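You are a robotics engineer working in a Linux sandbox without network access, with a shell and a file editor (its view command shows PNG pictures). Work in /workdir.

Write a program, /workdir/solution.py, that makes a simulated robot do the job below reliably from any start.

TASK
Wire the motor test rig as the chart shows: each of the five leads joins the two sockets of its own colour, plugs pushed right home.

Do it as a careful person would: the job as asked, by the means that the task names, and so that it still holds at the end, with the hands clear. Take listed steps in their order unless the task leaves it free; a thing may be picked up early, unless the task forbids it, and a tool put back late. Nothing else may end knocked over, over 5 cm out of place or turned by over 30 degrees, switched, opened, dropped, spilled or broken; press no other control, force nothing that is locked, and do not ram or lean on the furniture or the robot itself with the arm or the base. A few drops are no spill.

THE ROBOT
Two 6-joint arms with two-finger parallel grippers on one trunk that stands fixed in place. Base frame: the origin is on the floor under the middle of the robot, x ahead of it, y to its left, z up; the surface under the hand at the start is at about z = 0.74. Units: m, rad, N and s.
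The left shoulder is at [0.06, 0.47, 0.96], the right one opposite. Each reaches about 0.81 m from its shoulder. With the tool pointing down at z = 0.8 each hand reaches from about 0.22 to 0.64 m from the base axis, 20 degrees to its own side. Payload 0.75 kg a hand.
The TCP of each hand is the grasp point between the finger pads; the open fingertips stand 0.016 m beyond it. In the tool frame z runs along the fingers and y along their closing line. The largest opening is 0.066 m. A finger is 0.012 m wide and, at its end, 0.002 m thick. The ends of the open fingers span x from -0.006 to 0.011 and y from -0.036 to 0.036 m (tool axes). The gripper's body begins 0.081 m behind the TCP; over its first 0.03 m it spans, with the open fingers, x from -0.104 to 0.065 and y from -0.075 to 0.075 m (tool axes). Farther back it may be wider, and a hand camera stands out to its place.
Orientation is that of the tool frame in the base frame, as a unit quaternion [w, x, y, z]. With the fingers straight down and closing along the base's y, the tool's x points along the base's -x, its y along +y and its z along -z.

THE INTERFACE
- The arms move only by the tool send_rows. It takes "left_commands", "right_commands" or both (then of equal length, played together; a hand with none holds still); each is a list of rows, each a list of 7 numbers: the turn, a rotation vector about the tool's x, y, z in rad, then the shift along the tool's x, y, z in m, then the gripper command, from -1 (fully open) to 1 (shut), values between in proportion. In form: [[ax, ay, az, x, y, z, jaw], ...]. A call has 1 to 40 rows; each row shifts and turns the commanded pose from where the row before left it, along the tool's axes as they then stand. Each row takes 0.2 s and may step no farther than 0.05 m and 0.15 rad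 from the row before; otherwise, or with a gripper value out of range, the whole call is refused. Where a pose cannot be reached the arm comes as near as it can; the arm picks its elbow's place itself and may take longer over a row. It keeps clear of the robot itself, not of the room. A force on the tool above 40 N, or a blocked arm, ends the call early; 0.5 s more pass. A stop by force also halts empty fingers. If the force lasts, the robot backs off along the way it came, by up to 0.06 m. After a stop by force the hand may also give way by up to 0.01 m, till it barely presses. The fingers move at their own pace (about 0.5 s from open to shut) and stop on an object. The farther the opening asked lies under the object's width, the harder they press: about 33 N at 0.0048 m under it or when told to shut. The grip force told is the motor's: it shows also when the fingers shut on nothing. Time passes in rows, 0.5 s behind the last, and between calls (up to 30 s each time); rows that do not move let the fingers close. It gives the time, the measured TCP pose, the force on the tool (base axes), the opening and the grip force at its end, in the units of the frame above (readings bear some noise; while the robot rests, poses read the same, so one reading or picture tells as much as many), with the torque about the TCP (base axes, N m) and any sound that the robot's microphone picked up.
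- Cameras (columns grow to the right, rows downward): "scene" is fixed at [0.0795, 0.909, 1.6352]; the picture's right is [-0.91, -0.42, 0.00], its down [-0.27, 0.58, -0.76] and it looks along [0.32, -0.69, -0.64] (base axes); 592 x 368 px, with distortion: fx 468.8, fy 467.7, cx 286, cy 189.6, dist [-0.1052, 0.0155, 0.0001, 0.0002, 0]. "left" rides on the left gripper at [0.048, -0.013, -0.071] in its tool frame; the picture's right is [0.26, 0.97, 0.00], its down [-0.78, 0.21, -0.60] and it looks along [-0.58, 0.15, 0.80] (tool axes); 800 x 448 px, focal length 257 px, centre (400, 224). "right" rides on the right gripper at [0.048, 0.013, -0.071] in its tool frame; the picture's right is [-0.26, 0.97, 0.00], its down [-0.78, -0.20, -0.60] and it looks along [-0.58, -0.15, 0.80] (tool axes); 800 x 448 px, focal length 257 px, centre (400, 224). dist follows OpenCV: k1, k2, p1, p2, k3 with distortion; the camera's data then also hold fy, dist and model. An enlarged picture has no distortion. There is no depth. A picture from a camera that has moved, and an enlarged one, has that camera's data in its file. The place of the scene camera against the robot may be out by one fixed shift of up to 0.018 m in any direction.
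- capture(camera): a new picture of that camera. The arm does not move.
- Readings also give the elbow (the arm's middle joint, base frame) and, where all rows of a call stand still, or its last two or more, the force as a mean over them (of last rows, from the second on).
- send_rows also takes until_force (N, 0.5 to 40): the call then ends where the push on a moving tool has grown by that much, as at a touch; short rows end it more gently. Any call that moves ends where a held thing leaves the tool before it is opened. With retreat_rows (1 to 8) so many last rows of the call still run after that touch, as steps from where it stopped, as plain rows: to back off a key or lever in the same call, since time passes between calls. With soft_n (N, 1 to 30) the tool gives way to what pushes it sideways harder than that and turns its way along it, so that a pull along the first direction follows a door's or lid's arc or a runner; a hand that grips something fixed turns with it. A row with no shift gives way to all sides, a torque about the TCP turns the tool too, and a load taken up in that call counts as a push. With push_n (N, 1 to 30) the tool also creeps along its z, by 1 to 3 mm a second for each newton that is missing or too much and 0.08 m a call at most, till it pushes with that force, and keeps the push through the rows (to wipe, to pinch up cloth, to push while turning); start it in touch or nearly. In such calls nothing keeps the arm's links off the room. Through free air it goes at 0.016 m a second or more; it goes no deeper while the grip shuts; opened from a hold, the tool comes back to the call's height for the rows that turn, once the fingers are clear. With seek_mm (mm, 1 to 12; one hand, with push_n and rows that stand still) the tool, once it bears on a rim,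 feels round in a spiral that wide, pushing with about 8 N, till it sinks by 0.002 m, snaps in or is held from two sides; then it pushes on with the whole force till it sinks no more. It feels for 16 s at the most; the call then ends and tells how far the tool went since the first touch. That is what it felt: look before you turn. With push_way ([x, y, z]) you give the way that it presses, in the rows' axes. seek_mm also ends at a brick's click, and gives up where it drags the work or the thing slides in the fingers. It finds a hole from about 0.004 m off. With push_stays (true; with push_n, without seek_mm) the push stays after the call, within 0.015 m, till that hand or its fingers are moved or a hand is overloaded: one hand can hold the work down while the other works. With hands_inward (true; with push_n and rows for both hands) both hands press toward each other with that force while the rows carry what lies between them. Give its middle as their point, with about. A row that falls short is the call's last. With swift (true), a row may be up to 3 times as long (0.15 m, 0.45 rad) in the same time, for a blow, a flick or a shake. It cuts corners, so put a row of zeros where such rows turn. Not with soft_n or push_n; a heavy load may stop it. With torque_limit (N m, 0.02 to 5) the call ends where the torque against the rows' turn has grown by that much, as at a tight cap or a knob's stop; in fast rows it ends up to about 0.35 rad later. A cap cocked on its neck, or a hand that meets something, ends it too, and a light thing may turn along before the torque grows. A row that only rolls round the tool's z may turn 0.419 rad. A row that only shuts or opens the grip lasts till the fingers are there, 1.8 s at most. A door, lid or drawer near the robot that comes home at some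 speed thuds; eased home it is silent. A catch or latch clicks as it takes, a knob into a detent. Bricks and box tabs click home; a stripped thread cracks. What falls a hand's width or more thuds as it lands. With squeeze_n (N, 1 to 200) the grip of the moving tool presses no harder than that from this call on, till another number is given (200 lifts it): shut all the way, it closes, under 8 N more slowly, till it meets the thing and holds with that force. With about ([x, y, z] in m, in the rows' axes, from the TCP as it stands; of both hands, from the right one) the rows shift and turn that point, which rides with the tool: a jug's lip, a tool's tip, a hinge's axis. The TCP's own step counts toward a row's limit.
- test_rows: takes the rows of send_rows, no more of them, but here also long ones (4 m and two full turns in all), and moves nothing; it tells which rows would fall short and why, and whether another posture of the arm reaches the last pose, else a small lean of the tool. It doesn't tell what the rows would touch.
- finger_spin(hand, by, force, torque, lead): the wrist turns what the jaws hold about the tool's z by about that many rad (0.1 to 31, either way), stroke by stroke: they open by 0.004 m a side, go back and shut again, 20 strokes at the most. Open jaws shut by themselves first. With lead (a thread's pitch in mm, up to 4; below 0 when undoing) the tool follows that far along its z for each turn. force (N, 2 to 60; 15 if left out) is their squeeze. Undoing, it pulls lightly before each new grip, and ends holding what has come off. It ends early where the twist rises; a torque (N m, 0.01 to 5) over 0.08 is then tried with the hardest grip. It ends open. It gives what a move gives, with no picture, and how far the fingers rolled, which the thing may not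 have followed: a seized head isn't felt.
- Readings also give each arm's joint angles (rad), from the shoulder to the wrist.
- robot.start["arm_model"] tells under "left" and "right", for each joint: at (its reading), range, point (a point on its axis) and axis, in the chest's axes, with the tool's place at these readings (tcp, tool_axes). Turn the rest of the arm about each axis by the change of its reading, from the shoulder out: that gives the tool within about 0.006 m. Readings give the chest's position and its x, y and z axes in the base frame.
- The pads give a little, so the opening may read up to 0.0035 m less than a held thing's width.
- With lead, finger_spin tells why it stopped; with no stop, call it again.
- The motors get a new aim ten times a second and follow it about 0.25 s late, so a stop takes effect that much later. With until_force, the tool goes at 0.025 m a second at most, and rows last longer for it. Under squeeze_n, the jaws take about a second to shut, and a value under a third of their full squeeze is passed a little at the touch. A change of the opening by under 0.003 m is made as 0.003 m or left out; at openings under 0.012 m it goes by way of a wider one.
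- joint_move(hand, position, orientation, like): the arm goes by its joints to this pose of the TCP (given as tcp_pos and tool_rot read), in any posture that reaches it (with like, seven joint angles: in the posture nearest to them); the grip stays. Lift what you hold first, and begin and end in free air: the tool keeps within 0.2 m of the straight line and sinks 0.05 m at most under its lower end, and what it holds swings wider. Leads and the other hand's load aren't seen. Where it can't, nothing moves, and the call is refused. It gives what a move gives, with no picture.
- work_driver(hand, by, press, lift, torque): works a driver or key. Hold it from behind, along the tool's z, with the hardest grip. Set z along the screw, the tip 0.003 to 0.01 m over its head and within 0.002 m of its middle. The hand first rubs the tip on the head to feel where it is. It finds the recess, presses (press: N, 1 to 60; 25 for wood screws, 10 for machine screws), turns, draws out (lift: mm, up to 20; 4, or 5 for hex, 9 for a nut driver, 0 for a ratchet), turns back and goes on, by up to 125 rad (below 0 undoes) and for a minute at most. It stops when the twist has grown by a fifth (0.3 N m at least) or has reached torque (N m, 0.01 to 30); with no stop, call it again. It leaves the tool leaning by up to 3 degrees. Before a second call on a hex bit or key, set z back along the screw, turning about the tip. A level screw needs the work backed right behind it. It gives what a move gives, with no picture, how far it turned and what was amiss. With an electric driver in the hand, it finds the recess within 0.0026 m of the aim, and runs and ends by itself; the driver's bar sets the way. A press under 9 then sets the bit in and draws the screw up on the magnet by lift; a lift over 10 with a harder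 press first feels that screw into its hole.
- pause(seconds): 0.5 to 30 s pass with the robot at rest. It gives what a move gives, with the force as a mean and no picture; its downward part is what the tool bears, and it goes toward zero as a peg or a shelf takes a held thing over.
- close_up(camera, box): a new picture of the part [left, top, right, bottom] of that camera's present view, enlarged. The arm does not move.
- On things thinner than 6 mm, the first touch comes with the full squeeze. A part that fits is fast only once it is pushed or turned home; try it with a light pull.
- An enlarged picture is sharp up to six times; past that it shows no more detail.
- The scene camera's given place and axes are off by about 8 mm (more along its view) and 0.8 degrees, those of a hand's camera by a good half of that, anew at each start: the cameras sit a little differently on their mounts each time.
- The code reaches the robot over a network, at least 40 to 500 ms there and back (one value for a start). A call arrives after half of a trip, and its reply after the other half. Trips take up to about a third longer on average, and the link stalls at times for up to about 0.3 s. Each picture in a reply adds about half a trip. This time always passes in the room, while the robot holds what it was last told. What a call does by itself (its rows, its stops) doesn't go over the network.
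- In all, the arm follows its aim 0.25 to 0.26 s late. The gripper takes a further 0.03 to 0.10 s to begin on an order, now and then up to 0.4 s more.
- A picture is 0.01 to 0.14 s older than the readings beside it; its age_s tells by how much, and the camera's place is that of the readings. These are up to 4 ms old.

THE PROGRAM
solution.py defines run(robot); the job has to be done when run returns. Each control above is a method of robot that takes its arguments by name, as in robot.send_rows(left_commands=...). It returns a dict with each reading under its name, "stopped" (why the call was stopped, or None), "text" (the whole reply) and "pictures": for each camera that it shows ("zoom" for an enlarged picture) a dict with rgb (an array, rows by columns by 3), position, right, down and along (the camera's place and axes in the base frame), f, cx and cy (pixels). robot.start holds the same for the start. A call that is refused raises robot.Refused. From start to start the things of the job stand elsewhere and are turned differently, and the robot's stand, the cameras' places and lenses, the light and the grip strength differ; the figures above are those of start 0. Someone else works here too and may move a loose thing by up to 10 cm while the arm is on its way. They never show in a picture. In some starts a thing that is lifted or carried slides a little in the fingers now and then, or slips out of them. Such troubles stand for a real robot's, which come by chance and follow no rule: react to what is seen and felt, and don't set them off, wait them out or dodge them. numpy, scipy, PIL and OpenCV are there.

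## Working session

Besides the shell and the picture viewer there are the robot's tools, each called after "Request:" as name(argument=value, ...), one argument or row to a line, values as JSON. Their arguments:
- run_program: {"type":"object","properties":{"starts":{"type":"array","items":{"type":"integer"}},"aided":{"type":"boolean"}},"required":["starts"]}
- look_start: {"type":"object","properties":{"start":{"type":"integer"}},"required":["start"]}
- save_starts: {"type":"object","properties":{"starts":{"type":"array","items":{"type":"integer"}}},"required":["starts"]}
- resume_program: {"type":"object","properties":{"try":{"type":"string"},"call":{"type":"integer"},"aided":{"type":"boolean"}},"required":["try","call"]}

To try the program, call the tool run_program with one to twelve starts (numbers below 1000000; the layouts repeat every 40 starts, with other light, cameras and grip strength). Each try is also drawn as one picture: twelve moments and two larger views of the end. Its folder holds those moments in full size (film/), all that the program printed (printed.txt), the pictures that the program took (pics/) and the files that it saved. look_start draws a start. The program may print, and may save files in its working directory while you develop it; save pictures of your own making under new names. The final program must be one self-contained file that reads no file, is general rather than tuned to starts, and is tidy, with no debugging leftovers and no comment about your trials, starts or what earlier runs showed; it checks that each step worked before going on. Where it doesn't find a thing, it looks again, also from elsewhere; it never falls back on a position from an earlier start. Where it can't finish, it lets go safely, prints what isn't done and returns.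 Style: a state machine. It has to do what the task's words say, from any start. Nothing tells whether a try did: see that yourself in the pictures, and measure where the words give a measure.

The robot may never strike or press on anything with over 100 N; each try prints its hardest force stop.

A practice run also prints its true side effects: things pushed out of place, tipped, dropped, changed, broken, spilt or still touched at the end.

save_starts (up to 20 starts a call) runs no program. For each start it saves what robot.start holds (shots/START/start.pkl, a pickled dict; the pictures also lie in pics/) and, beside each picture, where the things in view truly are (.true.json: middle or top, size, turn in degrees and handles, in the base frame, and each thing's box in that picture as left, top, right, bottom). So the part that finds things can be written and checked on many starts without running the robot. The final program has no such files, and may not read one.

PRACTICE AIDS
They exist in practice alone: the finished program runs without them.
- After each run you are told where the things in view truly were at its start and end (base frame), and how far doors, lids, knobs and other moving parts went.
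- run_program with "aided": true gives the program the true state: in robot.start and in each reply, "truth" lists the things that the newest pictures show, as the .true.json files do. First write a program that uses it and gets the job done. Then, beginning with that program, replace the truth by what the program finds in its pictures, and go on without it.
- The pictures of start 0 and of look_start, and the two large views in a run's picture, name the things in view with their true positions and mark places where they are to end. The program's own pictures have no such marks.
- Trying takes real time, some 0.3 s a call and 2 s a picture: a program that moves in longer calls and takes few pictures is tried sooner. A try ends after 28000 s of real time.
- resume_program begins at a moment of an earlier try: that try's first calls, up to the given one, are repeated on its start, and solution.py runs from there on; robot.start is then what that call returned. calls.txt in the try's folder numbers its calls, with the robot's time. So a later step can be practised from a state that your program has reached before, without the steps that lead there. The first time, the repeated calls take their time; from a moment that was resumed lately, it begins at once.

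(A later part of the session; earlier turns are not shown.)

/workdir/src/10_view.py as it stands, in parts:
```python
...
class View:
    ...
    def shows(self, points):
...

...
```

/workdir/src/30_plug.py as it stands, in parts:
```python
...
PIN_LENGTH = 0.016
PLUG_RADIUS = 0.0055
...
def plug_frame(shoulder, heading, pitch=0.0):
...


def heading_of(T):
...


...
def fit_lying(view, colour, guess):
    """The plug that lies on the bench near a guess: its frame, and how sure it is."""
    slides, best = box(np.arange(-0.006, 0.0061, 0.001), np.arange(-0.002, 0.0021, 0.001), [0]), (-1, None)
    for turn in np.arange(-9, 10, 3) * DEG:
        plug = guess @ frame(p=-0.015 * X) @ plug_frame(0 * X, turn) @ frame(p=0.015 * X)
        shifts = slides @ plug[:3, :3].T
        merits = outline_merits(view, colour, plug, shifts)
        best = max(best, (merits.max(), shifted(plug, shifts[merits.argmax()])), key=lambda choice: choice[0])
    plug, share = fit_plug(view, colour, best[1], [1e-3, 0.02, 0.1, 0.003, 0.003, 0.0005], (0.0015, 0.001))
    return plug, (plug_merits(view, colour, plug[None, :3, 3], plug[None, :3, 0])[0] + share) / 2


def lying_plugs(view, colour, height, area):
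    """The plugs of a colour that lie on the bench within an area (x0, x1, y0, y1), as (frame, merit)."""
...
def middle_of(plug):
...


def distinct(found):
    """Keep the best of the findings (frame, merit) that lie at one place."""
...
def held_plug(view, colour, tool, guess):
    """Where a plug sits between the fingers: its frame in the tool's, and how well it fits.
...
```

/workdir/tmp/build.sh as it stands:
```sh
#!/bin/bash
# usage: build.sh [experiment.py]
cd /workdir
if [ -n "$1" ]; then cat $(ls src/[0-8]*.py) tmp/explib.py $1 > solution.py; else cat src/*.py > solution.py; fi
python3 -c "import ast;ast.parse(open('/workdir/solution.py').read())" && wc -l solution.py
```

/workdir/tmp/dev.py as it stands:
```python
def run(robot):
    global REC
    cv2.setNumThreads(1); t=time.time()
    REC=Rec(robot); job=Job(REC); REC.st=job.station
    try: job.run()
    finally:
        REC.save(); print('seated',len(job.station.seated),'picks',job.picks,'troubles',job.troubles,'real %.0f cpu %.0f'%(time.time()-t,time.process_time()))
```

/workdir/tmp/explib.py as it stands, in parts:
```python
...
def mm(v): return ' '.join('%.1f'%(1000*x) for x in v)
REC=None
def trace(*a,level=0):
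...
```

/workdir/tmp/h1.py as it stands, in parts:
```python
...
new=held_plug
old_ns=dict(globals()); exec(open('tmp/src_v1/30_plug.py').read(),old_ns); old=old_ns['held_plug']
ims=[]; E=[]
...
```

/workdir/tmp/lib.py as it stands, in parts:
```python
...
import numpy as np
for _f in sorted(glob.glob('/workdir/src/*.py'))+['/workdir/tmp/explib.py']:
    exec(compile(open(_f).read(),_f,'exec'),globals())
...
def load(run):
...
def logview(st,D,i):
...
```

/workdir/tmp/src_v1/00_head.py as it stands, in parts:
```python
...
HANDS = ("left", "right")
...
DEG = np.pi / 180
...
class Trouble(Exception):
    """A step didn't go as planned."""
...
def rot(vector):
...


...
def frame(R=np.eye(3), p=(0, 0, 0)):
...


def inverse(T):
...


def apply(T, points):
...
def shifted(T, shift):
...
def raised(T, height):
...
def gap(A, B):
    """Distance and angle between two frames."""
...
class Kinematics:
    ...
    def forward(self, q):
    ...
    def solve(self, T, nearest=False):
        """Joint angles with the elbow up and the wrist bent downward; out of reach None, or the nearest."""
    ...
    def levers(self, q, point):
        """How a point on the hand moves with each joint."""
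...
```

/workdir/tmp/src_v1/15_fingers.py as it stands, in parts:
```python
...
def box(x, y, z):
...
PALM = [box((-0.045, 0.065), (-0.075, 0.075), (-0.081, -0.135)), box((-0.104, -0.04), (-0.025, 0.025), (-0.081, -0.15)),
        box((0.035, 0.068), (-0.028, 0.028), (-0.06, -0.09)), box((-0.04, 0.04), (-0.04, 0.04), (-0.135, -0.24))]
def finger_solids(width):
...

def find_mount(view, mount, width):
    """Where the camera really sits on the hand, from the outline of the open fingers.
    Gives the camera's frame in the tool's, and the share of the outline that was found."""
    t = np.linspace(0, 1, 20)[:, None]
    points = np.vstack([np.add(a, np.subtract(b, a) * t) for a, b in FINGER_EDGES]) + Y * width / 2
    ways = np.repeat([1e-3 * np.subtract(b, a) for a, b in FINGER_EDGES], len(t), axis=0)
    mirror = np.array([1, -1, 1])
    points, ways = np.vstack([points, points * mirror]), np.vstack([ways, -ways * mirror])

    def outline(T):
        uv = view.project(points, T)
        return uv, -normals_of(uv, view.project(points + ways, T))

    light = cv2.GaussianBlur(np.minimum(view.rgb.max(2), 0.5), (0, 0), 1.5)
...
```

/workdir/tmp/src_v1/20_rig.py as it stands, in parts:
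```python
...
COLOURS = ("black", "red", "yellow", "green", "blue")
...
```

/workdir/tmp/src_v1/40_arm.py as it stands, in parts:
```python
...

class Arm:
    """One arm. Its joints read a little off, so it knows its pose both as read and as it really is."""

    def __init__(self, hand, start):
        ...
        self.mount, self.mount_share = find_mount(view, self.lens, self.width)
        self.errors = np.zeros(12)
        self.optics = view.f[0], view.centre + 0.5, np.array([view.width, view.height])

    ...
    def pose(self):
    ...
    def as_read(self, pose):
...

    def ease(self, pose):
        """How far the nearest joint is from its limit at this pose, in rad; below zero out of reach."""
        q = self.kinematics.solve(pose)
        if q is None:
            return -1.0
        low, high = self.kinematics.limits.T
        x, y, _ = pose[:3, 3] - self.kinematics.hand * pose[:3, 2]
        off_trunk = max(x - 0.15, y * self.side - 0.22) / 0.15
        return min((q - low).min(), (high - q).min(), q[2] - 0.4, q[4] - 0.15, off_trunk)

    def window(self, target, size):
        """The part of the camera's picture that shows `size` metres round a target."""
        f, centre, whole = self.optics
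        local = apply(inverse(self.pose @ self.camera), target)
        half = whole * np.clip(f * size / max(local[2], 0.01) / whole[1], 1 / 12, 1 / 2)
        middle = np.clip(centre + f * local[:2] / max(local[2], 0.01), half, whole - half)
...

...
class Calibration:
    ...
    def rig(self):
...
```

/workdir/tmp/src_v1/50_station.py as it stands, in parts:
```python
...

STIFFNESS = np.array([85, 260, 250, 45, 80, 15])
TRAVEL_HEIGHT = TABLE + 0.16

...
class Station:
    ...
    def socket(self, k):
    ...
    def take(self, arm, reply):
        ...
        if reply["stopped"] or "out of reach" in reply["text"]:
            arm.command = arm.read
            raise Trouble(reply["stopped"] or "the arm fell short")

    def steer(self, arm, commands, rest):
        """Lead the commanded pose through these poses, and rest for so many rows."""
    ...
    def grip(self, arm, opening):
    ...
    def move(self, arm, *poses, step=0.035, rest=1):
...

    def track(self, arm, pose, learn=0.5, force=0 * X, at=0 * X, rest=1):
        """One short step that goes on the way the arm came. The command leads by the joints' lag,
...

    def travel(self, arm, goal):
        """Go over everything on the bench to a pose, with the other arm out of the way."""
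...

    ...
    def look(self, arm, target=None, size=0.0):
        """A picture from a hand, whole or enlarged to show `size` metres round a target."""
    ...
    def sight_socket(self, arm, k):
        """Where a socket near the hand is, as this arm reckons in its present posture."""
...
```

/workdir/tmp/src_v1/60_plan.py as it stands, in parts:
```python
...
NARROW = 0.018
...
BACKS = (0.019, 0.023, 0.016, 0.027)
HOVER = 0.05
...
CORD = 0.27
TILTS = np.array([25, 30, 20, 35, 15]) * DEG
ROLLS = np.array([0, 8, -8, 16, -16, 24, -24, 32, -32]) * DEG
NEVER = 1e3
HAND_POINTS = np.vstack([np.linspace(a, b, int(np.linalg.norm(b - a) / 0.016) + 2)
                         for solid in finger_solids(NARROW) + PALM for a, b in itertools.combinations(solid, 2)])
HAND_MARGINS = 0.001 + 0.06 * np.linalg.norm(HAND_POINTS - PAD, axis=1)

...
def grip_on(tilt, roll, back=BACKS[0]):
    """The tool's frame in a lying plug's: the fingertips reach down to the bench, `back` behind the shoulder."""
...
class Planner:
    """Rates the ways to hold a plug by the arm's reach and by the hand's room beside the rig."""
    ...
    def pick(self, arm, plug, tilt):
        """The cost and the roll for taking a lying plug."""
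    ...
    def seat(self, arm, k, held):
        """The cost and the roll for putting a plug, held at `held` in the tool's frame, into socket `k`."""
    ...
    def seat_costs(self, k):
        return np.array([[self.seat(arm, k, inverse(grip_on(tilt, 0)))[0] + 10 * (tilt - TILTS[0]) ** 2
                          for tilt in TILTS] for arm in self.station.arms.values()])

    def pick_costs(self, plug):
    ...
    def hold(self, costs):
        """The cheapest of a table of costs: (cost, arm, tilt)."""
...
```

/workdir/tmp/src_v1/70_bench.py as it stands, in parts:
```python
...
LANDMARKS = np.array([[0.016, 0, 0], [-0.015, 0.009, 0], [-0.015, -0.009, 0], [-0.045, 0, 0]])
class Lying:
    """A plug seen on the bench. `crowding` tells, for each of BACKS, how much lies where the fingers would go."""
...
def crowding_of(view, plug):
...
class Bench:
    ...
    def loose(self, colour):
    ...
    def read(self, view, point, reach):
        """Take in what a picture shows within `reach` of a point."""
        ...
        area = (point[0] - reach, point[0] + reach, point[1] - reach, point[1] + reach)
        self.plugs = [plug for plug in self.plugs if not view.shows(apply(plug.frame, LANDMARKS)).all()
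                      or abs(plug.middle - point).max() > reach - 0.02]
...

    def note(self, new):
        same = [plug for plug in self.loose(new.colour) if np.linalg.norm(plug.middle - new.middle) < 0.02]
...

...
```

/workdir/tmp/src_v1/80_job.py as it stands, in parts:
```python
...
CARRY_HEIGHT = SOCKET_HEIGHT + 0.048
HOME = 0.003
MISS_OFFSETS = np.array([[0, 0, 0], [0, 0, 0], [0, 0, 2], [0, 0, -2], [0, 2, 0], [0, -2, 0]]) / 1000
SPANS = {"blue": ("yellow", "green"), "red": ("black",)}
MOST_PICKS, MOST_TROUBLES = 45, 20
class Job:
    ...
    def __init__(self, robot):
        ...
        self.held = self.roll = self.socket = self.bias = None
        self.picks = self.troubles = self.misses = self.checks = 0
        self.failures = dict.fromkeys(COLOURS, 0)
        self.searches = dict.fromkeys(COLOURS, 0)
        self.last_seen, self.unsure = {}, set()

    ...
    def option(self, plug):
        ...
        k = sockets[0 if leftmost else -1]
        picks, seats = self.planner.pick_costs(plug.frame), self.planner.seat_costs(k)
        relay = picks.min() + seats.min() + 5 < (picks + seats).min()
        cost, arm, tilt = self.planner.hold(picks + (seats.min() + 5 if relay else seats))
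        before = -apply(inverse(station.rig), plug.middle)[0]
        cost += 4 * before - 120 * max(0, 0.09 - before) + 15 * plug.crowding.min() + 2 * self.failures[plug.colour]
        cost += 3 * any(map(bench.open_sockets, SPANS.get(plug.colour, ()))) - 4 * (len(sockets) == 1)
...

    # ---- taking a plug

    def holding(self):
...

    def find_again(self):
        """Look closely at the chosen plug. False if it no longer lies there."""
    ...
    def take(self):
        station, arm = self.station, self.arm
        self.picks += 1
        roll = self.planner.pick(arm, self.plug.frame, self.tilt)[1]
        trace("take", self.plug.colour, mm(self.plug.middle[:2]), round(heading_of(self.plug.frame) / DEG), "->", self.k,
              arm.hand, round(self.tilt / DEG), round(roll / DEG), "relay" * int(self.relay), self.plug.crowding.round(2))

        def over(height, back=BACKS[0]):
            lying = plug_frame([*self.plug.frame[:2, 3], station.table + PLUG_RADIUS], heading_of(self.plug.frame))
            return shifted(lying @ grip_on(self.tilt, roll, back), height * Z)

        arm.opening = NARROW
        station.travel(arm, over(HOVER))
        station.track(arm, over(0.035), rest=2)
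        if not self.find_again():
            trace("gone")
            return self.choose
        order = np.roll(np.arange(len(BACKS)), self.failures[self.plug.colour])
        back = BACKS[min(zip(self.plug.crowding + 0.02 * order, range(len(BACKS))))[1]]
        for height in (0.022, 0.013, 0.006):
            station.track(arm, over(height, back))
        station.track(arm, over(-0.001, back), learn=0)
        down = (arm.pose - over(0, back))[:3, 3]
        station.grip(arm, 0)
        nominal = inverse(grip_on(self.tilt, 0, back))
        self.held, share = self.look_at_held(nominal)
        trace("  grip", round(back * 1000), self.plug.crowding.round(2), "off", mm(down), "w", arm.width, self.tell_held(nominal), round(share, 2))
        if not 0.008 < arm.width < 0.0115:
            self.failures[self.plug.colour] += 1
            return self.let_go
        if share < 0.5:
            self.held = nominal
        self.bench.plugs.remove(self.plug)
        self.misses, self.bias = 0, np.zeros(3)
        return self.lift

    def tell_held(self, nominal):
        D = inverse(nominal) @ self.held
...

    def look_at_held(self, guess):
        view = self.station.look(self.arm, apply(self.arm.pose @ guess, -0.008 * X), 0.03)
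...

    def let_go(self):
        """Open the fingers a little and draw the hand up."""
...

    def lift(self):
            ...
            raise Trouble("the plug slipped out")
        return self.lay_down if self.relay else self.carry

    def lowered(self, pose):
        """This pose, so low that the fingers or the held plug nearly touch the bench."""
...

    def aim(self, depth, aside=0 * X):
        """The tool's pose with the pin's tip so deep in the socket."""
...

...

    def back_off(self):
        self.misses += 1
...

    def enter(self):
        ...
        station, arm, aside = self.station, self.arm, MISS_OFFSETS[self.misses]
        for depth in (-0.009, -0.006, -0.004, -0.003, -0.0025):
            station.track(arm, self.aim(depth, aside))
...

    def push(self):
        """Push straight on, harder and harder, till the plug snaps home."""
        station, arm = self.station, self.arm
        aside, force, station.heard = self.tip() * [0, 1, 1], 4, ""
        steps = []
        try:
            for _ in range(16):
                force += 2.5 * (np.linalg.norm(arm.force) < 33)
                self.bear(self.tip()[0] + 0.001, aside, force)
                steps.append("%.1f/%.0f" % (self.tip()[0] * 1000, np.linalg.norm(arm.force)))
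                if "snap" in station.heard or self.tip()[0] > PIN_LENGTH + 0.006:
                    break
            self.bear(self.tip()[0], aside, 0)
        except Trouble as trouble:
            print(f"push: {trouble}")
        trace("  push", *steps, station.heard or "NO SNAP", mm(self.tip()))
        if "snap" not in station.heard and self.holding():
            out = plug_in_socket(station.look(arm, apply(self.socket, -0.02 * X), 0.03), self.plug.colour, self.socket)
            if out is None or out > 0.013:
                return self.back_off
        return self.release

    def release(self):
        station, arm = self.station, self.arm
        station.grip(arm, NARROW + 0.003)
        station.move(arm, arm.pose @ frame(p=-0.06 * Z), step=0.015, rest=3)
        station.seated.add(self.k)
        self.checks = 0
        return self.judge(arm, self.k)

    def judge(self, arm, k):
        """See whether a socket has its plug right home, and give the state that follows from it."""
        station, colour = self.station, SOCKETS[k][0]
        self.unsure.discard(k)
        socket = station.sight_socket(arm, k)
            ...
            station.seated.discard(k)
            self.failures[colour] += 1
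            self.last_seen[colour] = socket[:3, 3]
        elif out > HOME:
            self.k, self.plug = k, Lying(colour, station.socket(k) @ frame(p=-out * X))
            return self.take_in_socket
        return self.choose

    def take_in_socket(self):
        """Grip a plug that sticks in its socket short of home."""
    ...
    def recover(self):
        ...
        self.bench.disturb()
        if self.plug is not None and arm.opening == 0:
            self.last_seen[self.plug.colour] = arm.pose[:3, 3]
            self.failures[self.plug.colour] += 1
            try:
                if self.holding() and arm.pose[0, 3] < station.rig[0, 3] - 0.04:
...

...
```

View /workdir/tmp/o.png

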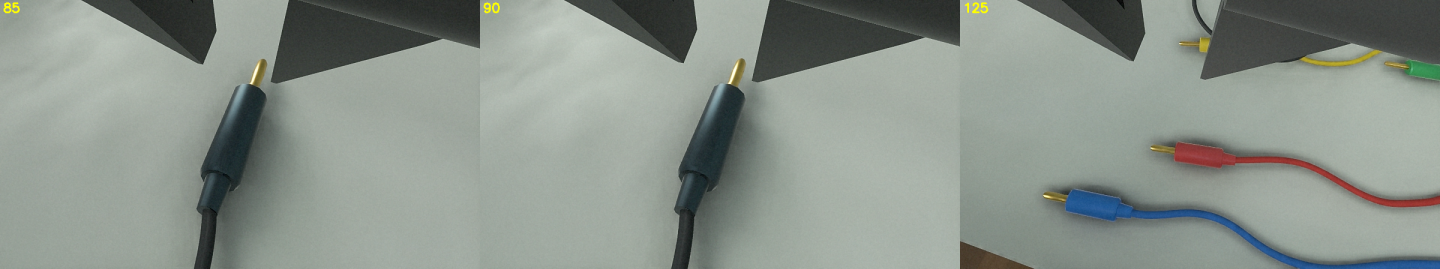

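```bash
cd /workdir; python3 - <<'E'
def sub(f,old,new,cnt=1):
    s=open('/workdir/src/'+f).read(); assert s.count(old)>=1,(f,old); open('/workdir/src/'+f,'w').write(s.replace(old,new,cnt))
def between(f,a,b,new):
    s=open('/workdir/src/'+f).read(); i=s.index(a); j=s.index(b,i); open('/workdir/src/'+f,'w').write(s[:i]+new+s[j:])
sub('30_plug.py',"np.arange(-0.002, 0.0021, 0.001), [0])","np.arange(-0.004, 0.0041, 0.001), [0])")
sub('15_fingers.py','''def find_mount(''','''def skeleton(solids, spacing):
    """Points along the edges and diagonals of some solids."""
    return np.vstack([np.linspace(a, b, int(np.linalg.norm(b - a) / spacing) + 2)
                      for solid in solids for a, b in itertools.combinations(solid, 2)])


def find_mount(''')
sub('40_arm.py','''class Arm:''','''# The robot keeps this outline of the open hand clear of its body, whose front is a wall.
GUARDED = skeleton(finger_solids(0.064) + [box((-0.02, 0.014), (-0.074, 0.074), (-0.078, -0.098)),
                                           box((0, 0.06), (-0.012, 0.012), (-0.077, -0.1))], 0.012)
BODY_FRONT, BODY_TOP = 0.172, 0.832


class Arm:''')
sub('40_arm.py',"        self.errors = np.zeros(12)\n","        self.errors, self.caution = np.zeros(12), 0.006\n")
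between('40_arm.py','    def ease(','    def window(','''    def ease(self, pose):
        """How far the arm is from its limits at this pose, in rad or their like; below zero out of reach."""
        q = self.kinematics.solve(pose)
        if q is None:
            return -1.0
        low, high = self.kinematics.limits.T
        x, y, _ = pose[:3, 3] - self.kinematics.hand * pose[:3, 2]
        ease = min((q - low).min(), (high - q).min(), q[2] - 0.4, q[4] - 0.15, max(x - 0.15, y * self.side - 0.22) / 0.15)
        if pose[0, 3] < BODY_FRONT + 0.16:
            x, _, z = apply(self.as_read(pose), GUARDED).T
            clearance = (x - BODY_FRONT + 4 * np.maximum(z - BODY_TOP, 0)).min()
            ease = min(ease, 0.08 + 30 * (clearance - self.caution))
        return ease

''')
sub('50_station.py','''            arm.command = arm.read
            raise''','''            arm.command = arm.read
            arm.caution += 0.003 * ("robot's body" in reply["text"])
            raise''')
between('50_station.py','    def track(','    def travel(','''    def track(self, arm, pose, learn=0.5, rest=1):
        """One short step that goes on the way the arm came, with the command ahead by the joints' lag."""
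        self.steer(arm, [arm.leading(pose)], rest)
        arm.lag = arm.lag + learn * (arm.trailing - arm.lag)

''')
sub('50_station.py',"STIFFNESS = np.array([85, 260, 250, 45, 80, 15])\n","")
sub('40_arm.py',"BODY_FRONT, BODY_TOP = 0.172, 0.832\n","BODY_FRONT, BODY_TOP = 0.172, 0.832\nSTIFFNESS = np.array([85, 260, 250, 45, 80, 15])\nMOST_LEAD = 0.115\n")
sub('40_arm.py','''    def ease(''','''    def leading(self, pose, force=0 * X, at=0 * X):
        """The command that brings the soft joints to a pose, bearing with `force` at the point `at`."""
        q = self.kinematics.solve(pose, True)
        give = self.kinematics.levers(q, at) @ force / STIFFNESS
        give *= min(1.0, MOST_LEAD / max(abs(self.lag + give).max(), 1e-6))
        return self.kinematics.forward(q - self.errors[:6] + self.lag + give)

    def ease(''')
between('60_plan.py','HAND_POINTS =','HAND_MARGINS','HAND_POINTS = skeleton(finger_solids(NARROW) + PALM, 0.016)\n')
between('70_bench.py','        self.plugs = [plug for plug in self.plugs if not view.shows','    def note(','''        shown = [plug for plug in self.plugs if view.shows(apply(plug.frame, LANDMARKS)).mean() > 0.5
                 and abs(plug.middle - point).max() < reach - 0.02]
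        self.plugs = [plug for plug in self.plugs if plug not in shown or not view.shows(apply(plug.frame, LANDMARKS)).all()]
        for colour in filter(self.open_sockets, COLOURS):
            known = [fit_lying(view, colour, self.flat(plug.frame)) for plug in shown if plug.colour == colour]
            found = lying_plugs(view, colour, station.table + PLUG_RADIUS, area)
            for plug, merit in distinct(found + [(plug, merit + 0.08) for plug, merit in known]):
                trace("  saw", colour, mm(middle_of(plug)[:2]), round(heading_of(plug) / DEG), round(merit, 2), level=1)
                if merit > 0.68:
                    self.note(Lying(colour, plug, merit, crowding_of(view, plug)))

    def flat(self, plug):
        """This plug's frame, level on the bench."""
        return plug_frame([*plug[:2, 3], self.station.table + PLUG_RADIUS], heading_of(plug))

''')
J='80_job.py'
sub(J,"        self.failures = dict.fromkeys(COLOURS, 0)\n","        self.failures = {colour: np.zeros((len(HANDS), len(TILTS))) for colour in COLOURS}\n")
sub(J,"self.picks = self.troubles = self.misses = self.checks = 0","self.picks = self.troubles = self.misses = self.pushes = self.checks = 0")
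sub(J,"        picks, seats = self.planner.pick_costs(plug.frame), self.planner.seat_costs(k)\n","        picks, seats = self.planner.pick_costs(plug.frame) + self.failures[plug.colour], self.planner.seat_costs(k)\n")
sub(J," + 15 * plug.crowding.min() + 2 * self.failures[plug.colour]"," + 15 * plug.crowding.min()")
sub(J,'''    # ---- taking a plug
''','''    def fail(self):
        """Make the hold that has just failed, and the like of it, dearer for this lead."""
        costs = self.failures[self.plug.colour]
        costs += 0.7
        costs[HANDS.index(self.arm.hand)] += 0.5 + 1.5 * (TILTS == self.tilt)

    # ---- taking a plug
''')
between(J,'        def over(height','    def tell_held','''        def over(height, back=BACKS[0]):
            return shifted(self.bench.flat(self.plug.frame) @ grip_on(self.tilt, roll, back), height * Z)

        arm.opening = NARROW
        station.travel(arm, over(HOVER))
        station.track(arm, over(0.035), rest=2)
        if not self.find_again():
            trace("gone")
            return self.choose
        order = np.roll(np.arange(len(BACKS)), int(self.failures[self.plug.colour].min() / 0.69))
        back = BACKS[np.argmin(self.plug.crowding + 0.02 * order)]
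        for height in (0.022, 0.013, 0.006):
            station.track(arm, over(height, back))
        station.track(arm, over(-0.001, back), learn=0)
        down = (arm.pose - over(0, back))[:3, 3]
        station.grip(arm, 0)
        self.held = inverse(grip_on(self.tilt, 0, back))
        off = (inverse(arm.pose @ self.held) @ self.bench.flat(self.plug.frame))[:3, 3]
        self.held = self.held @ frame(p=np.clip(off * [1, 0, 1], -0.004, 0.004))
        trace("  grip", round(back * 1000), self.plug.crowding.round(2), "off", mm(down), "w", arm.width)
        if not 0.008 < arm.width < 0.0115:
            self.fail()
            return self.let_go
        self.bench.plugs.remove(self.plug)
        self.misses, self.pushes, self.bias = 0, 0, SIGHT_BIAS
        return self.lift

''')
between(J,'    def look_at_held','    def let_go','')
sub(J,"HOME = 0.003\n","HOME = 0.003\nSIGHT_BIAS = np.array([0.001, 0, -0.0005])\n")
sub(J,'''        return self.lay_down if self.relay else self.carry

''','''        return self.tow

    def tow(self):
        """If the lead's other plug lies too near the robot to be taken well, draw it away by the cord."""
        station, arm = self.station, self.arm
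        for mate in self.bench.loose(self.plug.colour):
            if mate.middle[0] < FREE_FRONT and self.planner.pick_costs(mate.frame).min() > 3:
                ahead, side = station.rig[0, 3] - 0.1 - mate.middle[0], np.sign(self.plug.middle[1] - mate.middle[1])
                lengths = (CORD + 0.04) * (1 + np.linspace(np.log(ahead / (station.rig[0, 3] - 0.1 - FREE_FRONT)), 0, 6))
                poses = [frame(arm.pose[:3, :3], [mate.middle[0] + ahead, mate.middle[1] + side * length, arm.pose[2, 3]])
                         for length in lengths]
                poses = [pose for pose in poses if arm.ease(pose) > 0.1]
                if poses:
                    trace("tow", mm(mate.middle), mm(poses[0][:3, 3]))
                    station.move(arm, shifted(arm.pose, (poses[0] - arm.pose)[0, 3] * X), poses[0], step=0.02)
        return self.lay_down if self.relay else self.carry

''')
sub(J,"HOME = 0.003\n","FREE_FRONT = BODY_FRONT + 0.085\nHOME = 0.003\n")
between(J,'    def aim(','    def back_off','''    def aim(self, depth, aside=0 * X, turn=0 * X):
        """The tool's pose with the pin's tip so deep in the socket."""
        plug = frame(rot(X * self.roll), (depth - PIN_LENGTH) * X + aside - self.bias)
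        return self.socket @ frame(rot(turn)) @ plug @ inverse(self.held)

    def tip(self):
        return apply(inverse(self.socket) @ self.arm.pose @ self.held, PIN_LENGTH * X) + self.bias

    def bear(self, depth, aside, force, sways=np.zeros((1, 6))):
        """Push along the socket. Each of the `sways` turns the plug about the mouth and adds a force."""
        R, mouth = self.socket[:3, :3], self.socket[:3, 3]
        self.station.steer(self.arm, [self.arm.leading(self.aim(depth, aside, sway[:3]), R @ (force * X + sway[3:]), mouth)
                                      for sway in sways], 1)

    def carry(self):
        station, arm = self.station, self.arm
        cost, self.roll = self.planner.seat(arm, self.k, self.held)
        if cost > 15 or self.misses >= len(MISS_OFFSETS):
            self.fail()
            return self.lay_down
        self.socket = station.socket(self.k)
        start = self.aim(-0.05)
        if gap(arm.pose, start)[0] > 0.035:
            height = station.table + CARRY_HEIGHT
            station.move(arm, raised(arm.pose, height), raised(start, height), step=0.02)
        station.move(arm, start, self.aim(-0.033), step=0.015)
        return self.line_up

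    def line_up(self):
        """Short of the socket, see where it is and how the plug sits in the fingers."""
        station, arm, before = self.station, self.arm, self.held
        station.track(arm, self.aim(-0.025))
        station.track(arm, self.aim(-0.019), rest=3)
        if not self.holding():
            raise Trouble("the plug slipped out")
        self.socket = station.sight_socket(arm, self.k)
        view = station.look(arm, apply(arm.pose @ before, -0.01 * X), 0.032)
        held, share = held_plug(view, self.plug.colour, arm.pose, before)
        if share > 0.45:
            self.held = held
        trace("  line", self.tell_held(before), round(share, 2), "roll", round(self.roll / DEG), "tip", mm(self.tip()))
        if np.linalg.norm(self.tip() + 0.019 * X) > 0.008 or gap(before, self.held)[1] > 0.12:
            return self.back_off
        return self.enter

''')
sub(J,"(-0.009, -0.006, -0.004, -0.003, -0.0025)","(-0.012, -0.007, -0.004, -0.003, -0.0025)")
between(J,'    def push(','    def release','''    def push(self):
        """Push straight on, harder and harder, till the plug snaps home; where it binds, rock it."""
        station, arm = self.station, self.arm
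        aside, station.heard, steps = self.tip() * [0, 1, 1], "", []
        self.pushes += 1
        wave = np.array([0.6, 1, 1, 0, -1, -1, -1, 0, 0.5, 0])[:, None]
        rocks = [(20, wave * way, n) for n, way in zip("pyYZ", np.diag([0, 0.05, 0.05, 0, 6, 6])[[1, 2, 4, 5]])]
        rocks = rocks[self.k % 4:] + rocks[:self.k % 4]
        try:
            for force, sways, name in [(force, np.zeros((1, 6)), "") for force in (7, 11, 14, 17, 20)] + rocks:
                if name and name == rocks[0][2]:
                    peek(station, arm)
                self.bear(self.tip()[0] + 0.001, aside, force, sways)
                steps.append("%s%.1f/%.0f" % (name, self.tip()[0] * 1000, np.linalg.norm(arm.force)))
                if "snap" in station.heard or self.tip()[0] > PIN_LENGTH + 0.006:
                    break
            self.bear(self.tip()[0], aside, 0)
        except Trouble as trouble:
            print(f"push: {trouble}")
        trace("  push", *steps, station.heard or "NO SNAP", mm(self.tip()))
        if "snap" in station.heard or not self.holding() or self.tip()[0] > 0.014:
            return self.release
        if self.tip()[0] < 0.007:
            return self.back_off
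        return self.regrip if self.pushes < 3 else self.release

    def regrip(self):
        """Let a half-way plug straighten itself in its socket, and take it again."""
        self.station.grip(self.arm, NARROW)
        self.station.track(self.arm, self.aim(self.tip()[0] - 0.001), learn=0)
        self.station.grip(self.arm, 0)
        return self.push if self.holding() else self.release

''')
sub(J,"            self.failures[colour] += 1\n            self.last_seen[colour] = socket[:3, 3]\n        elif out > HOME:","            self.failures[colour] += 0.7\n            self.last_seen[colour] = socket[:3, 3]\n        elif out > HOME:")
sub(J,"            return self.take_in_socket\n        return self.choose","            return self.take_in_socket\n        else:\n            self.failures[colour] *= 0\n        return self.choose")
sub(J,"        self.picks += 1\n        _, arm, tilt = self.planner.hold(self.planner.seat_costs(self.k))\n        self.arm, self.held = arm, inverse(grip_on(tilt, 0, BACKS[1]))","        self.picks, self.pushes = self.picks + 1, 0\n        _, arm, self.tilt = self.planner.hold(self.planner.seat_costs(self.k) + self.failures[self.plug.colour])\n        self.arm, self.held = arm, inverse(grip_on(self.tilt, 0, BACKS[1]))\n        self.fail()")
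sub(J,'''        if self.plug is not None and arm.opening == 0:
            self.last_seen[self.plug.colour] = arm.pose[:3, 3]
            self.failures[self.plug.colour] += 1
''','''        if self.plug is not None:
            self.fail()
        if arm.opening == 0:
            self.last_seen[self.plug.colour] = arm.pose[:3, 3]
''')
sub('60_plan.py',"10 * (tilt - TILTS[0]) ** 2","20 * (tilt - TILTS[0]) ** 2")
sub('60_plan.py',"np.array([25, 30, 20, 35, 15])","np.array([22, 27, 17, 32, 12])")
E
cat >> tmp/explib.py <<'E'
def peek(station,arm):
    if REC is not None and REC.truth: station.look(arm,arm.pose[:3,3],0.035); trace('peek',level=1)
E
cat > tmp/n3.py <<'E'
exec(open('tmp/lib.py').read())
import json
st,D=load('011_start4'); logview(st,D,50); P=Planner(st); t=time.time()
for x,y,h in((0.264,0.14,62),(0.247,0.27,88),(0.222,-0.05,-85),(0.228,0.09,85),(0.198,-0.24,-95),(0.22,-0.2,-125),(0.26,0,0),(0.24,0,180),(0.24,0.1,150)):
    plug=plug_frame([x,y,0.7455],h*DEG)@frame(p=0.015*X); c,a,tl=P.hold(P.pick_costs(plug)); print(x,y,h,round(c,1),a.hand,round(tl/DEG),round(P.pick(a,plug,tl)[1]/DEG))
print(time.time()-t)
for k in range(10): print(k,P.seat_costs(k).round(1).tolist())
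E
python3 tmp/n3.py; tmp/build.sh tmp/dev.py
```

```text
0.264 0.14 62 0.3 left 22 8
0.247 0.27 88 0.3 left 22 8
0.222 -0.05 -85 2.8 left 22 -24
0.228 0.09 85 2.1 left 12 16
0.198 -0.24 -95 1000.0 left 22 0
0.22 -0.2 -125 2.4 right 12 -16
0.26 0 0 0.4 left 12 0
0.24 0 180 0.3 left 12 0
0.24 0.1 150 0.2 left 12 0
0.15223193168640137
0 [[0.1, 0.5, 0.2, 0.9, 0.7], [1000.0, 1000.2, 1000.2, 1000.6, 1000.6]]
1 [[0.1, 0.2, 0.2, 0.7, 0.7], [1000.0, 1000.2, 1000.2, 1000.6, 1000.6]]
2 [[0.0, 0.2, 0.2, 0.6, 0.7], [1000.0, 1000.2, 1000.2, 1000.6, 1000.6]]
3 [[0.0, 0.2, 0.2, 0.6, 0.7], [2.6, 2.6, 3.0, 3.0, 9.8]]
4 [[0.0, 0.2, 0.2, 0.6, 0.7], [1.4, 1.5, 1.8, 1.9, 3.1]]
5 [[0.1, 0.2, 0.2, 0.7, 0.9], [0.6, 0.6, 0.9, 1.0, 2.0]]
6 [[0.4, 0.5, 0.7, 0.9, 1.9], [0.1, 0.2, 0.3, 0.7, 1.0]]
7 [[2.6, 2.6, 3.0, 3.0, 10.0], [0.0, 0.2, 0.2, 0.6, 0.7]]
8 [[1000.0, 1000.2, 1000.2, 4.4, 1000.6], [0.0, 0.2, 0.2, 0.6, 0.7]]
9 [[1000.0, 1000.2, 1000.2, 1000.6, 1000.6], [0.0, 0.2, 0.2, 0.7, 0.7]]
1693 solution.py
```

```bash
cd /workdir; sed -i 's/pick_costs(mate.frame).min() > 3/pick_costs(mate.frame).min() > 1.5/' src/80_job.py; tmp/build.sh tmp/dev.py; python3 -m pyflakes solution.py 2>&1 | head
```

```text
1693 solution.py
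python3.13: No module named pyflakes
```

Request:
run_program(
  starts=[4,27,13,2],
  aided=true,
)

```text
start 4: the program crashed; ended at 384 s after 231 calls; force stops 0; side effects: none; picture: runs/015_start4/film.png
truly, at the start (base frame, m): blue lead middle [0.226, 0.111, 0.745]; blue plug middle [0.247, 0.277, 0.746], turned 179.0 degrees; blue plug middle [0.222, -0.057, 0.746], turned 5.0 degrees; red lead middle [0.236, -0.014, 0.743]; red plug middle [0.264, 0.143, 0.746], turned -109.0 degrees; red plug middle [0.253, -0.18, 0.745], turned -172.0 degrees; green lead middle [0.32, 0.129, 0.742]; green plug middle [0.328, 0.298, 0.745], turned 178.0 degrees; green plug middle [0.314, -0.04, 0.745], turned -1.0 degrees; black lead middle [0.388, 0.1, 0.742]; black plug middle [0.368, 0.268, 0.745], turned -177.0 degrees; black plug middle [0.409, -0.068, 0.745], turned 9.0 degrees; yellow lead middle [0.386, -0.029, 0.744]; yellow plug middle [0.416, 0.137, 0.746], turned -125.0 degrees; yellow plug middle [0.369, -0.197, 0.745], turned -2.0 degrees; wiring chart middle [0.645, 0.04, 0.873], turned -90.0 degrees
truly, at the end (base frame, m): blue lead middle [0.227, 0.111, 0.747]; blue plug middle [0.223, -0.057, 0.745], turned 6.0 degrees; red lead middle [0.236, -0.014, 0.743]; red plug middle [0.253, -0.18, 0.745], turned -47.0 degrees; green lead middle [0.303, -0.016, 0.764]; green plug middle [0.434, -0.017, 0.778], turned -92.0 degrees; green plug middle [0.32, -0.101, 0.745], turned -121.0 degrees; black lead middle [0.381, 0.142, 0.766]; black plug middle [0.434, 0.23, 0.778], turned -90.0 degrees; black plug middle [0.434, 0.147, 0.778], turned 84.0 degrees; yellow lead middle [0.368, -0.005, 0.762]; yellow plug middle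 [0.434, 0.024, 0.778], turned -90.0 degrees; yellow plug middle [0.434, -0.104, 0.778], turned -110.0 degrees; clutch nut middle [0.26, -0.52, 0.746], turned -90.0 degrees; scrap tray middle [0.4, -0.425, 0.751], turned -90.0 degrees; drive unit middle [0.38, -0.588, 0.79], turned -90.0 degrees
seated 5 picks 5 troubles 0 real 355 cpu 11
Traceback (most recent call last):
  File "solution.py", line 1691, in run
    try: job.run()
         ~~~~~~~^^
  File "solution.py", line 1270, in run
    state = state()
  File "solution.py", line 1325, in choose
    bench.look_at(self.plug.middle)
    ~~~~~~~~~~~~~^^^^^^^^^^^^^^^^^^
  File "solution.py", line 1232, in look_at
    self.read(self.station.look(arm, point, LOOK_SIZE), point, 0.17)
    ~~~~~~~~~^^^^^^^^^^^^^^^^^^^^^^^^^^^^^^^^^^^^^^^^^^^^^^^^^^^^^^^
  File "solution.py", line 1212, in read
    known = [fit_lying(view, colour, self.flat(plug.frame)) for plug in shown if plug.colour == colour]
             ~~~~~~~~~^^^^^^^^^^^^^^^^^^^^^^^^^^^^^^^^^^^^^
  File "solution.py", line 655, in fit_lying
    plug, share = fit_plug(view, colour, best[1], [1e-3, 0.02, 0.1, 0.003, 0.003, 0.0005], (0.0015, 0.001))
                  ~~~~~~~~^^^^^^^^^^^^^^^^^^^^^^^^^^^^^^^^^^^^^^^^^^^^^^^^^^^^^^^^^^^^^^^^^^^^^^^^^^^^^^^^^
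  File "solution.py", line 598, in fit_plug
    x, scale = np.zeros(6), view.scale(guess[:3, 3])
                                       ~~~~~^^^^^^^
TypeError: 'NoneType' object is not subscriptable

start 27: the program crashed; ended at 304 s after 168 calls; force stops 0; side effects: none; picture: runs/015_start27/film.png
truly, at the start (base frame, m): blue lead middle [0.209, -0.076, 0.742]; blue plug middle [0.198, -0.245, 0.745], turned -4.0 degrees; red lead middle [0.251, 0.056, 0.742]; red plug middle [0.278, -0.111, 0.745], turned 11.0 degrees; green lead middle [0.391, -0.156, 0.742]; green plug middle [0.417, 0.011, 0.745], turned 173.0 degrees; green plug middle [0.366, -0.323, 0.745], turned -6.0 degrees; black lead middle [0.375, 0.022, 0.743]; black plug middle [0.344, 0.188, 0.745], turned -170.0 degrees; black plug middle [0.407, -0.144, 0.746], turned -79.0 degrees; yellow lead middle [0.335, -0.078, 0.743]; yellow plug middle [0.387, 0.082, 0.746], turned -101.0 degrees; yellow plug middle [0.283, -0.239, 0.745], turned -16.0 degrees; wiring chart middle [0.645, -0.086, 0.873], turned -90.0 degrees
truly, at the end (base frame, m): blue lead middle [0.209, -0.076, 0.742]; blue plug middle [0.219, 0.092, 0.745], turned -3.0 degrees; blue plug middle [0.198, -0.245, 0.745], turned -4.0 degrees; red lead middle [0.251, 0.056, 0.742]; red plug middle [0.224, 0.223, 0.745], turned -177.0 degrees; red plug middle [0.278, -0.111, 0.745], turned 11.0 degrees; green lead middle [0.385, -0.17, 0.759]; green plug middle [0.434, -0.117, 0.778], turned 134.0 degrees; green plug middle [0.434, -0.245, 0.778], turned 119.0 degrees; black lead middle [0.363, 0.019, 0.742]; black plug middle [0.345, 0.186, 0.745], turned -170.0 degrees; black plug middle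 [0.362, -0.15, 0.745], turned -142.0 degrees; yellow lead middle [0.306, -0.15, 0.754]; yellow plug middle [0.434, -0.076, 0.778], turned 143.0 degrees; yellow plug middle [0.269, -0.299, 0.745], turned -170.0 degrees; scrap tray middle [0.4, -0.525, 0.751], turned -90.0 degrees
seated 3 picks 3 troubles 0 real 256 cpu 11
Traceback (most recent call last):
  File "solution.py", line 1691, in run
    try: job.run()
         ~~~~~~~^^
  File "solution.py", line 1270, in run
    state = state()
  File "solution.py", line 1325, in choose
    bench.look_at(self.plug.middle)
    ~~~~~~~~~~~~~^^^^^^^^^^^^^^^^^^
  File "solution.py", line 1232, in look_at
    self.read(self.station.look(arm, point, LOOK_SIZE), point, 0.17)
    ~~~~~~~~~^^^^^^^^^^^^^^^^^^^^^^^^^^^^^^^^^^^^^^^^^^^^^^^^^^^^^^^
  File "solution.py", line 1212, in read
    known = [fit_lying(view, colour, self.flat(plug.frame)) for plug in shown if plug.colour == colour]
             ~~~~~~~~~^^^^^^^^^^^^^^^^^^^^^^^^^^^^^^^^^^^^^
  File "solution.py", line 655, in fit_lying
    plug, share = fit_plug(view, colour, best[1], [1e-3, 0.02, 0.1, 0.003, 0.003, 0.0005], (0.0015, 0.001))
                  ~~~~~~~~^^^^^^^^^^^^^^^^^^^^^^^^^^^^^^^^^^^^^^^^^^^^^^^^^^^^^^^^^^^^^^^^^^^^^^^^^^^^^^^^^
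  File "solution.py", line 598, in fit_plug
    x, scale = np.zeros(6), view.scale(guess[:3, 3])
                                       ~~~~~^^^^^^^
TypeError: 'NoneType' object is not subscriptable

start 13: the program crashed; ended at 391 s after 233 calls; force stops 0; side effects: none; picture: runs/015_start13/film.png
truly, at the start (base frame, m): blue lead middle [0.252, 0.033, 0.742]; blue plug middle [0.227, 0.2, 0.745], turned 9.0 degrees; blue plug middle [0.276, -0.134, 0.745], turned 8.0 degrees; red lead middle [0.325, -0.021, 0.742]; red plug middle [0.326, 0.147, 0.745], turned -96.0 degrees; red plug middle [0.312, -0.187, 0.745], turned -8.0 degrees; green lead middle [0.319, -0.008, 0.744]; green plug middle [0.272, 0.155, 0.745], turned 169.0 degrees; green plug middle [0.365, -0.171, 0.745], turned -26.0 degrees; black lead middle [0.458, 0.05, 0.742]; black plug middle [0.454, 0.219, 0.745], turned -179.0 degrees; black plug middle [0.463, -0.119, 0.745], turned 2.0 degrees; yellow lead middle [0.422, -0.048, 0.742]; yellow plug middle [0.418, 0.121, 0.745], turned 180.0 degrees; yellow plug middle [0.427, -0.217, 0.745], turned 3.0 degrees; wiring chart middle [0.695, -0.01, 0.873], turned -90.0 degrees
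truly, at the end (base frame, m): blue lead middle [0.252, 0.033, 0.742]; blue plug middle [0.227, 0.2, 0.745], turned 9.0 degrees; blue plug middle [0.276, -0.134, 0.745], turned 8.0 degrees; red lead middle [0.324, -0.021, 0.742]; red plug middle [0.326, 0.147, 0.745], turned -172.0 degrees; red plug middle [0.312, -0.188, 0.745], turned -8.0 degrees; green lead middle [0.36, -0.109, 0.755]; green plug middle [0.289, 0.041, 0.745], turned 20.0 degrees; green plug middle [0.484, -0.195, 0.778], turned -146.0 degrees; black lead middle [0.421, 0.087, 0.772]; black plug middle [0.484, 0.179, 0.778], turned -79.0 degrees; black plug middle [0.484, 0.097, 0.778], turned -94.0 degrees; yellow lead middle [0.397, -0.09, 0.762]; yellow plug middle [0.484, -0.026, 0.778], turned -91.0 degrees; yellow plug middle [0.484, -0.154, 0.778], turned 89.0 degrees; clutch nut middle [0.31, -0.57, 0.746], turned -90.0 degrees
seated 5 picks 5 troubles 0 real 355 cpu 11
Traceback (most recent call last):
  File "solution.py", line 1691, in run
    try: job.run()
         ~~~~~~~^^
  File "solution.py", line 1270, in run
    state = state()
  File "solution.py", line 1325, in choose
    bench.look_at(self.plug.middle)
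    ~~~~~~~~~~~~~^^^^^^^^^^^^^^^^^^
  File "solution.py", line 1232, in look_at
    self.read(self.station.look(arm, point, LOOK_SIZE), point, 0.17)
    ~~~~~~~~~^^^^^^^^^^^^^^^^^^^^^^^^^^^^^^^^^^^^^^^^^^^^^^^^^^^^^^^
  File "solution.py", line 1212, in read
    known = [fit_lying(view, colour, self.flat(plug.frame)) for plug in shown if plug.colour == colour]
             ~~~~~~~~~^^^^^^^^^^^^^^^^^^^^^^^^^^^^^^^^^^^^^
  File "solution.py", line 655, in fit_lying
    plug, share = fit_plug(view, colour, best[1], [1e-3, 0.02, 0.1, 0.003, 0.003, 0.0005], (0.0015, 0.001))
                  ~~~~~~~~^^^^^^^^^^^^^^^^^^^^^^^^^^^^^^^^^^^^^^^^^^^^^^^^^^^^^^^^^^^^^^^^^^^^^^^^^^^^^^^^^
  File "solution.py", line 598, in fit_plug
    x, scale = np.zeros(6), view.scale(guess[:3, 3])
                                       ~~~~~^^^^^^^
TypeError: 'NoneType' object is not subscriptable

start 2: the program crashed; ended at 172 s after 84 calls; force stops 0; side effects: none; picture: runs/015_start2/film.png
truly, at the start (base frame, m): blue lead middle [0.334, 0.013, 0.742]; blue plug middle [0.339, 0.182, 0.745], turned -1.0 degrees; blue plug middle [0.329, -0.156, 0.745], turned 75.0 degrees; red lead middle [0.372, -0.042, 0.742]; red plug middle [0.378, 0.127, 0.745], turned 172.0 degrees; red plug middle [0.366, -0.211, 0.745], turned 0.0 degrees; green lead middle [0.406, -0.046, 0.742]; green plug middle [0.407, 0.122, 0.745], turned 180.0 degrees; green plug middle [0.405, -0.215, 0.745], turned 1.0 degrees; black lead middle [0.476, 0.125, 0.742]; black plug middle [0.517, 0.288, 0.745], turned 165.0 degrees; black plug middle [0.436, -0.04, 0.745], turned -13.0 degrees; yellow lead middle [0.491, -0.068, 0.742]; yellow plug middle [0.509, 0.1, 0.745], turned 172.0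 degrees; yellow plug middle [0.474, -0.236, 0.745], turned -5.0 degrees
truly, at the end (base frame, m): blue lead middle [0.334, 0.013, 0.742]; blue plug middle [0.339, 0.182, 0.745], turned -1.0 degrees; blue plug middle [0.329, -0.156, 0.745], turned 75.0 degrees; red lead middle [0.372, -0.042, 0.742]; red plug middle [0.378, 0.127, 0.745], turned 172.0 degrees; red plug middle [0.366, -0.211, 0.745], turned 0.0 degrees; green lead middle [0.406, -0.046, 0.742]; green plug middle [0.407, 0.122, 0.745], turned 178.0 degrees; green plug middle [0.405, -0.215, 0.745], turned 2.0 degrees; black lead middle [0.438, 0.077, 0.753]; black plug middle [0.534, 0.18, 0.778], turned 66.0 degrees; black plug middle [0.426, -0.085, 0.745], turned -174.0 degrees; yellow lead middle [0.491, -0.068, 0.742]; yellow plug middle [0.509, 0.1, 0.745], turned 172.0 degrees; yellow plug middle [0.474, -0.236, 0.745], turned -5.0 degrees; clutch nut middle [0.36, -0.57, 0.746], turned -90.0 degrees
seated 1 picks 1 troubles 0 real 125 cpu 6
Traceback (most recent call last):
  File "solution.py", line 1691, in run
    try: job.run()
         ~~~~~~~^^
  File "solution.py", line 1270, in run
    state = state()
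  File "solution.py", line 1325, in choose
    bench.look_at(self.plug.middle)
    ~~~~~~~~~~~~~^^^^^^^^^^^^^^^^^^
  File "solution.py", line 1232, in look_at
    self.read(self.station.look(arm, point, LOOK_SIZE), point, 0.17)
    ~~~~~~~~~^^^^^^^^^^^^^^^^^^^^^^^^^^^^^^^^^^^^^^^^^^^^^^^^^^^^^^^
  File "solution.py", line 1212, in read
    known = [fit_lying(view, colour, self.flat(plug.frame)) for plug in shown if plug.colour == colour]
             ~~~~~~~~~^^^^^^^^^^^^^^^^^^^^^^^^^^^^^^^^^^^^^
  File "solution.py", line 655, in fit_lying
    plug, share = fit_plug(view, colour, best[1], [1e-3, 0.02, 0.1, 0.003, 0.003, 0.0005], (0.0015, 0.001))
                  ~~~~~~~~^^^^^^^^^^^^^^^^^^^^^^^^^^^^^^^^^^^^^^^^^^^^^^^^^^^^^^^^^^^^^^^^^^^^^^^^^^^^^^^^^
  File "solution.py", line 598, in fit_plug
    x, scale = np.zeros(6), view.scale(guess[:3, 3])
                                       ~~~~~^^^^^^^
TypeError: 'NoneType' object is not subscriptable
```

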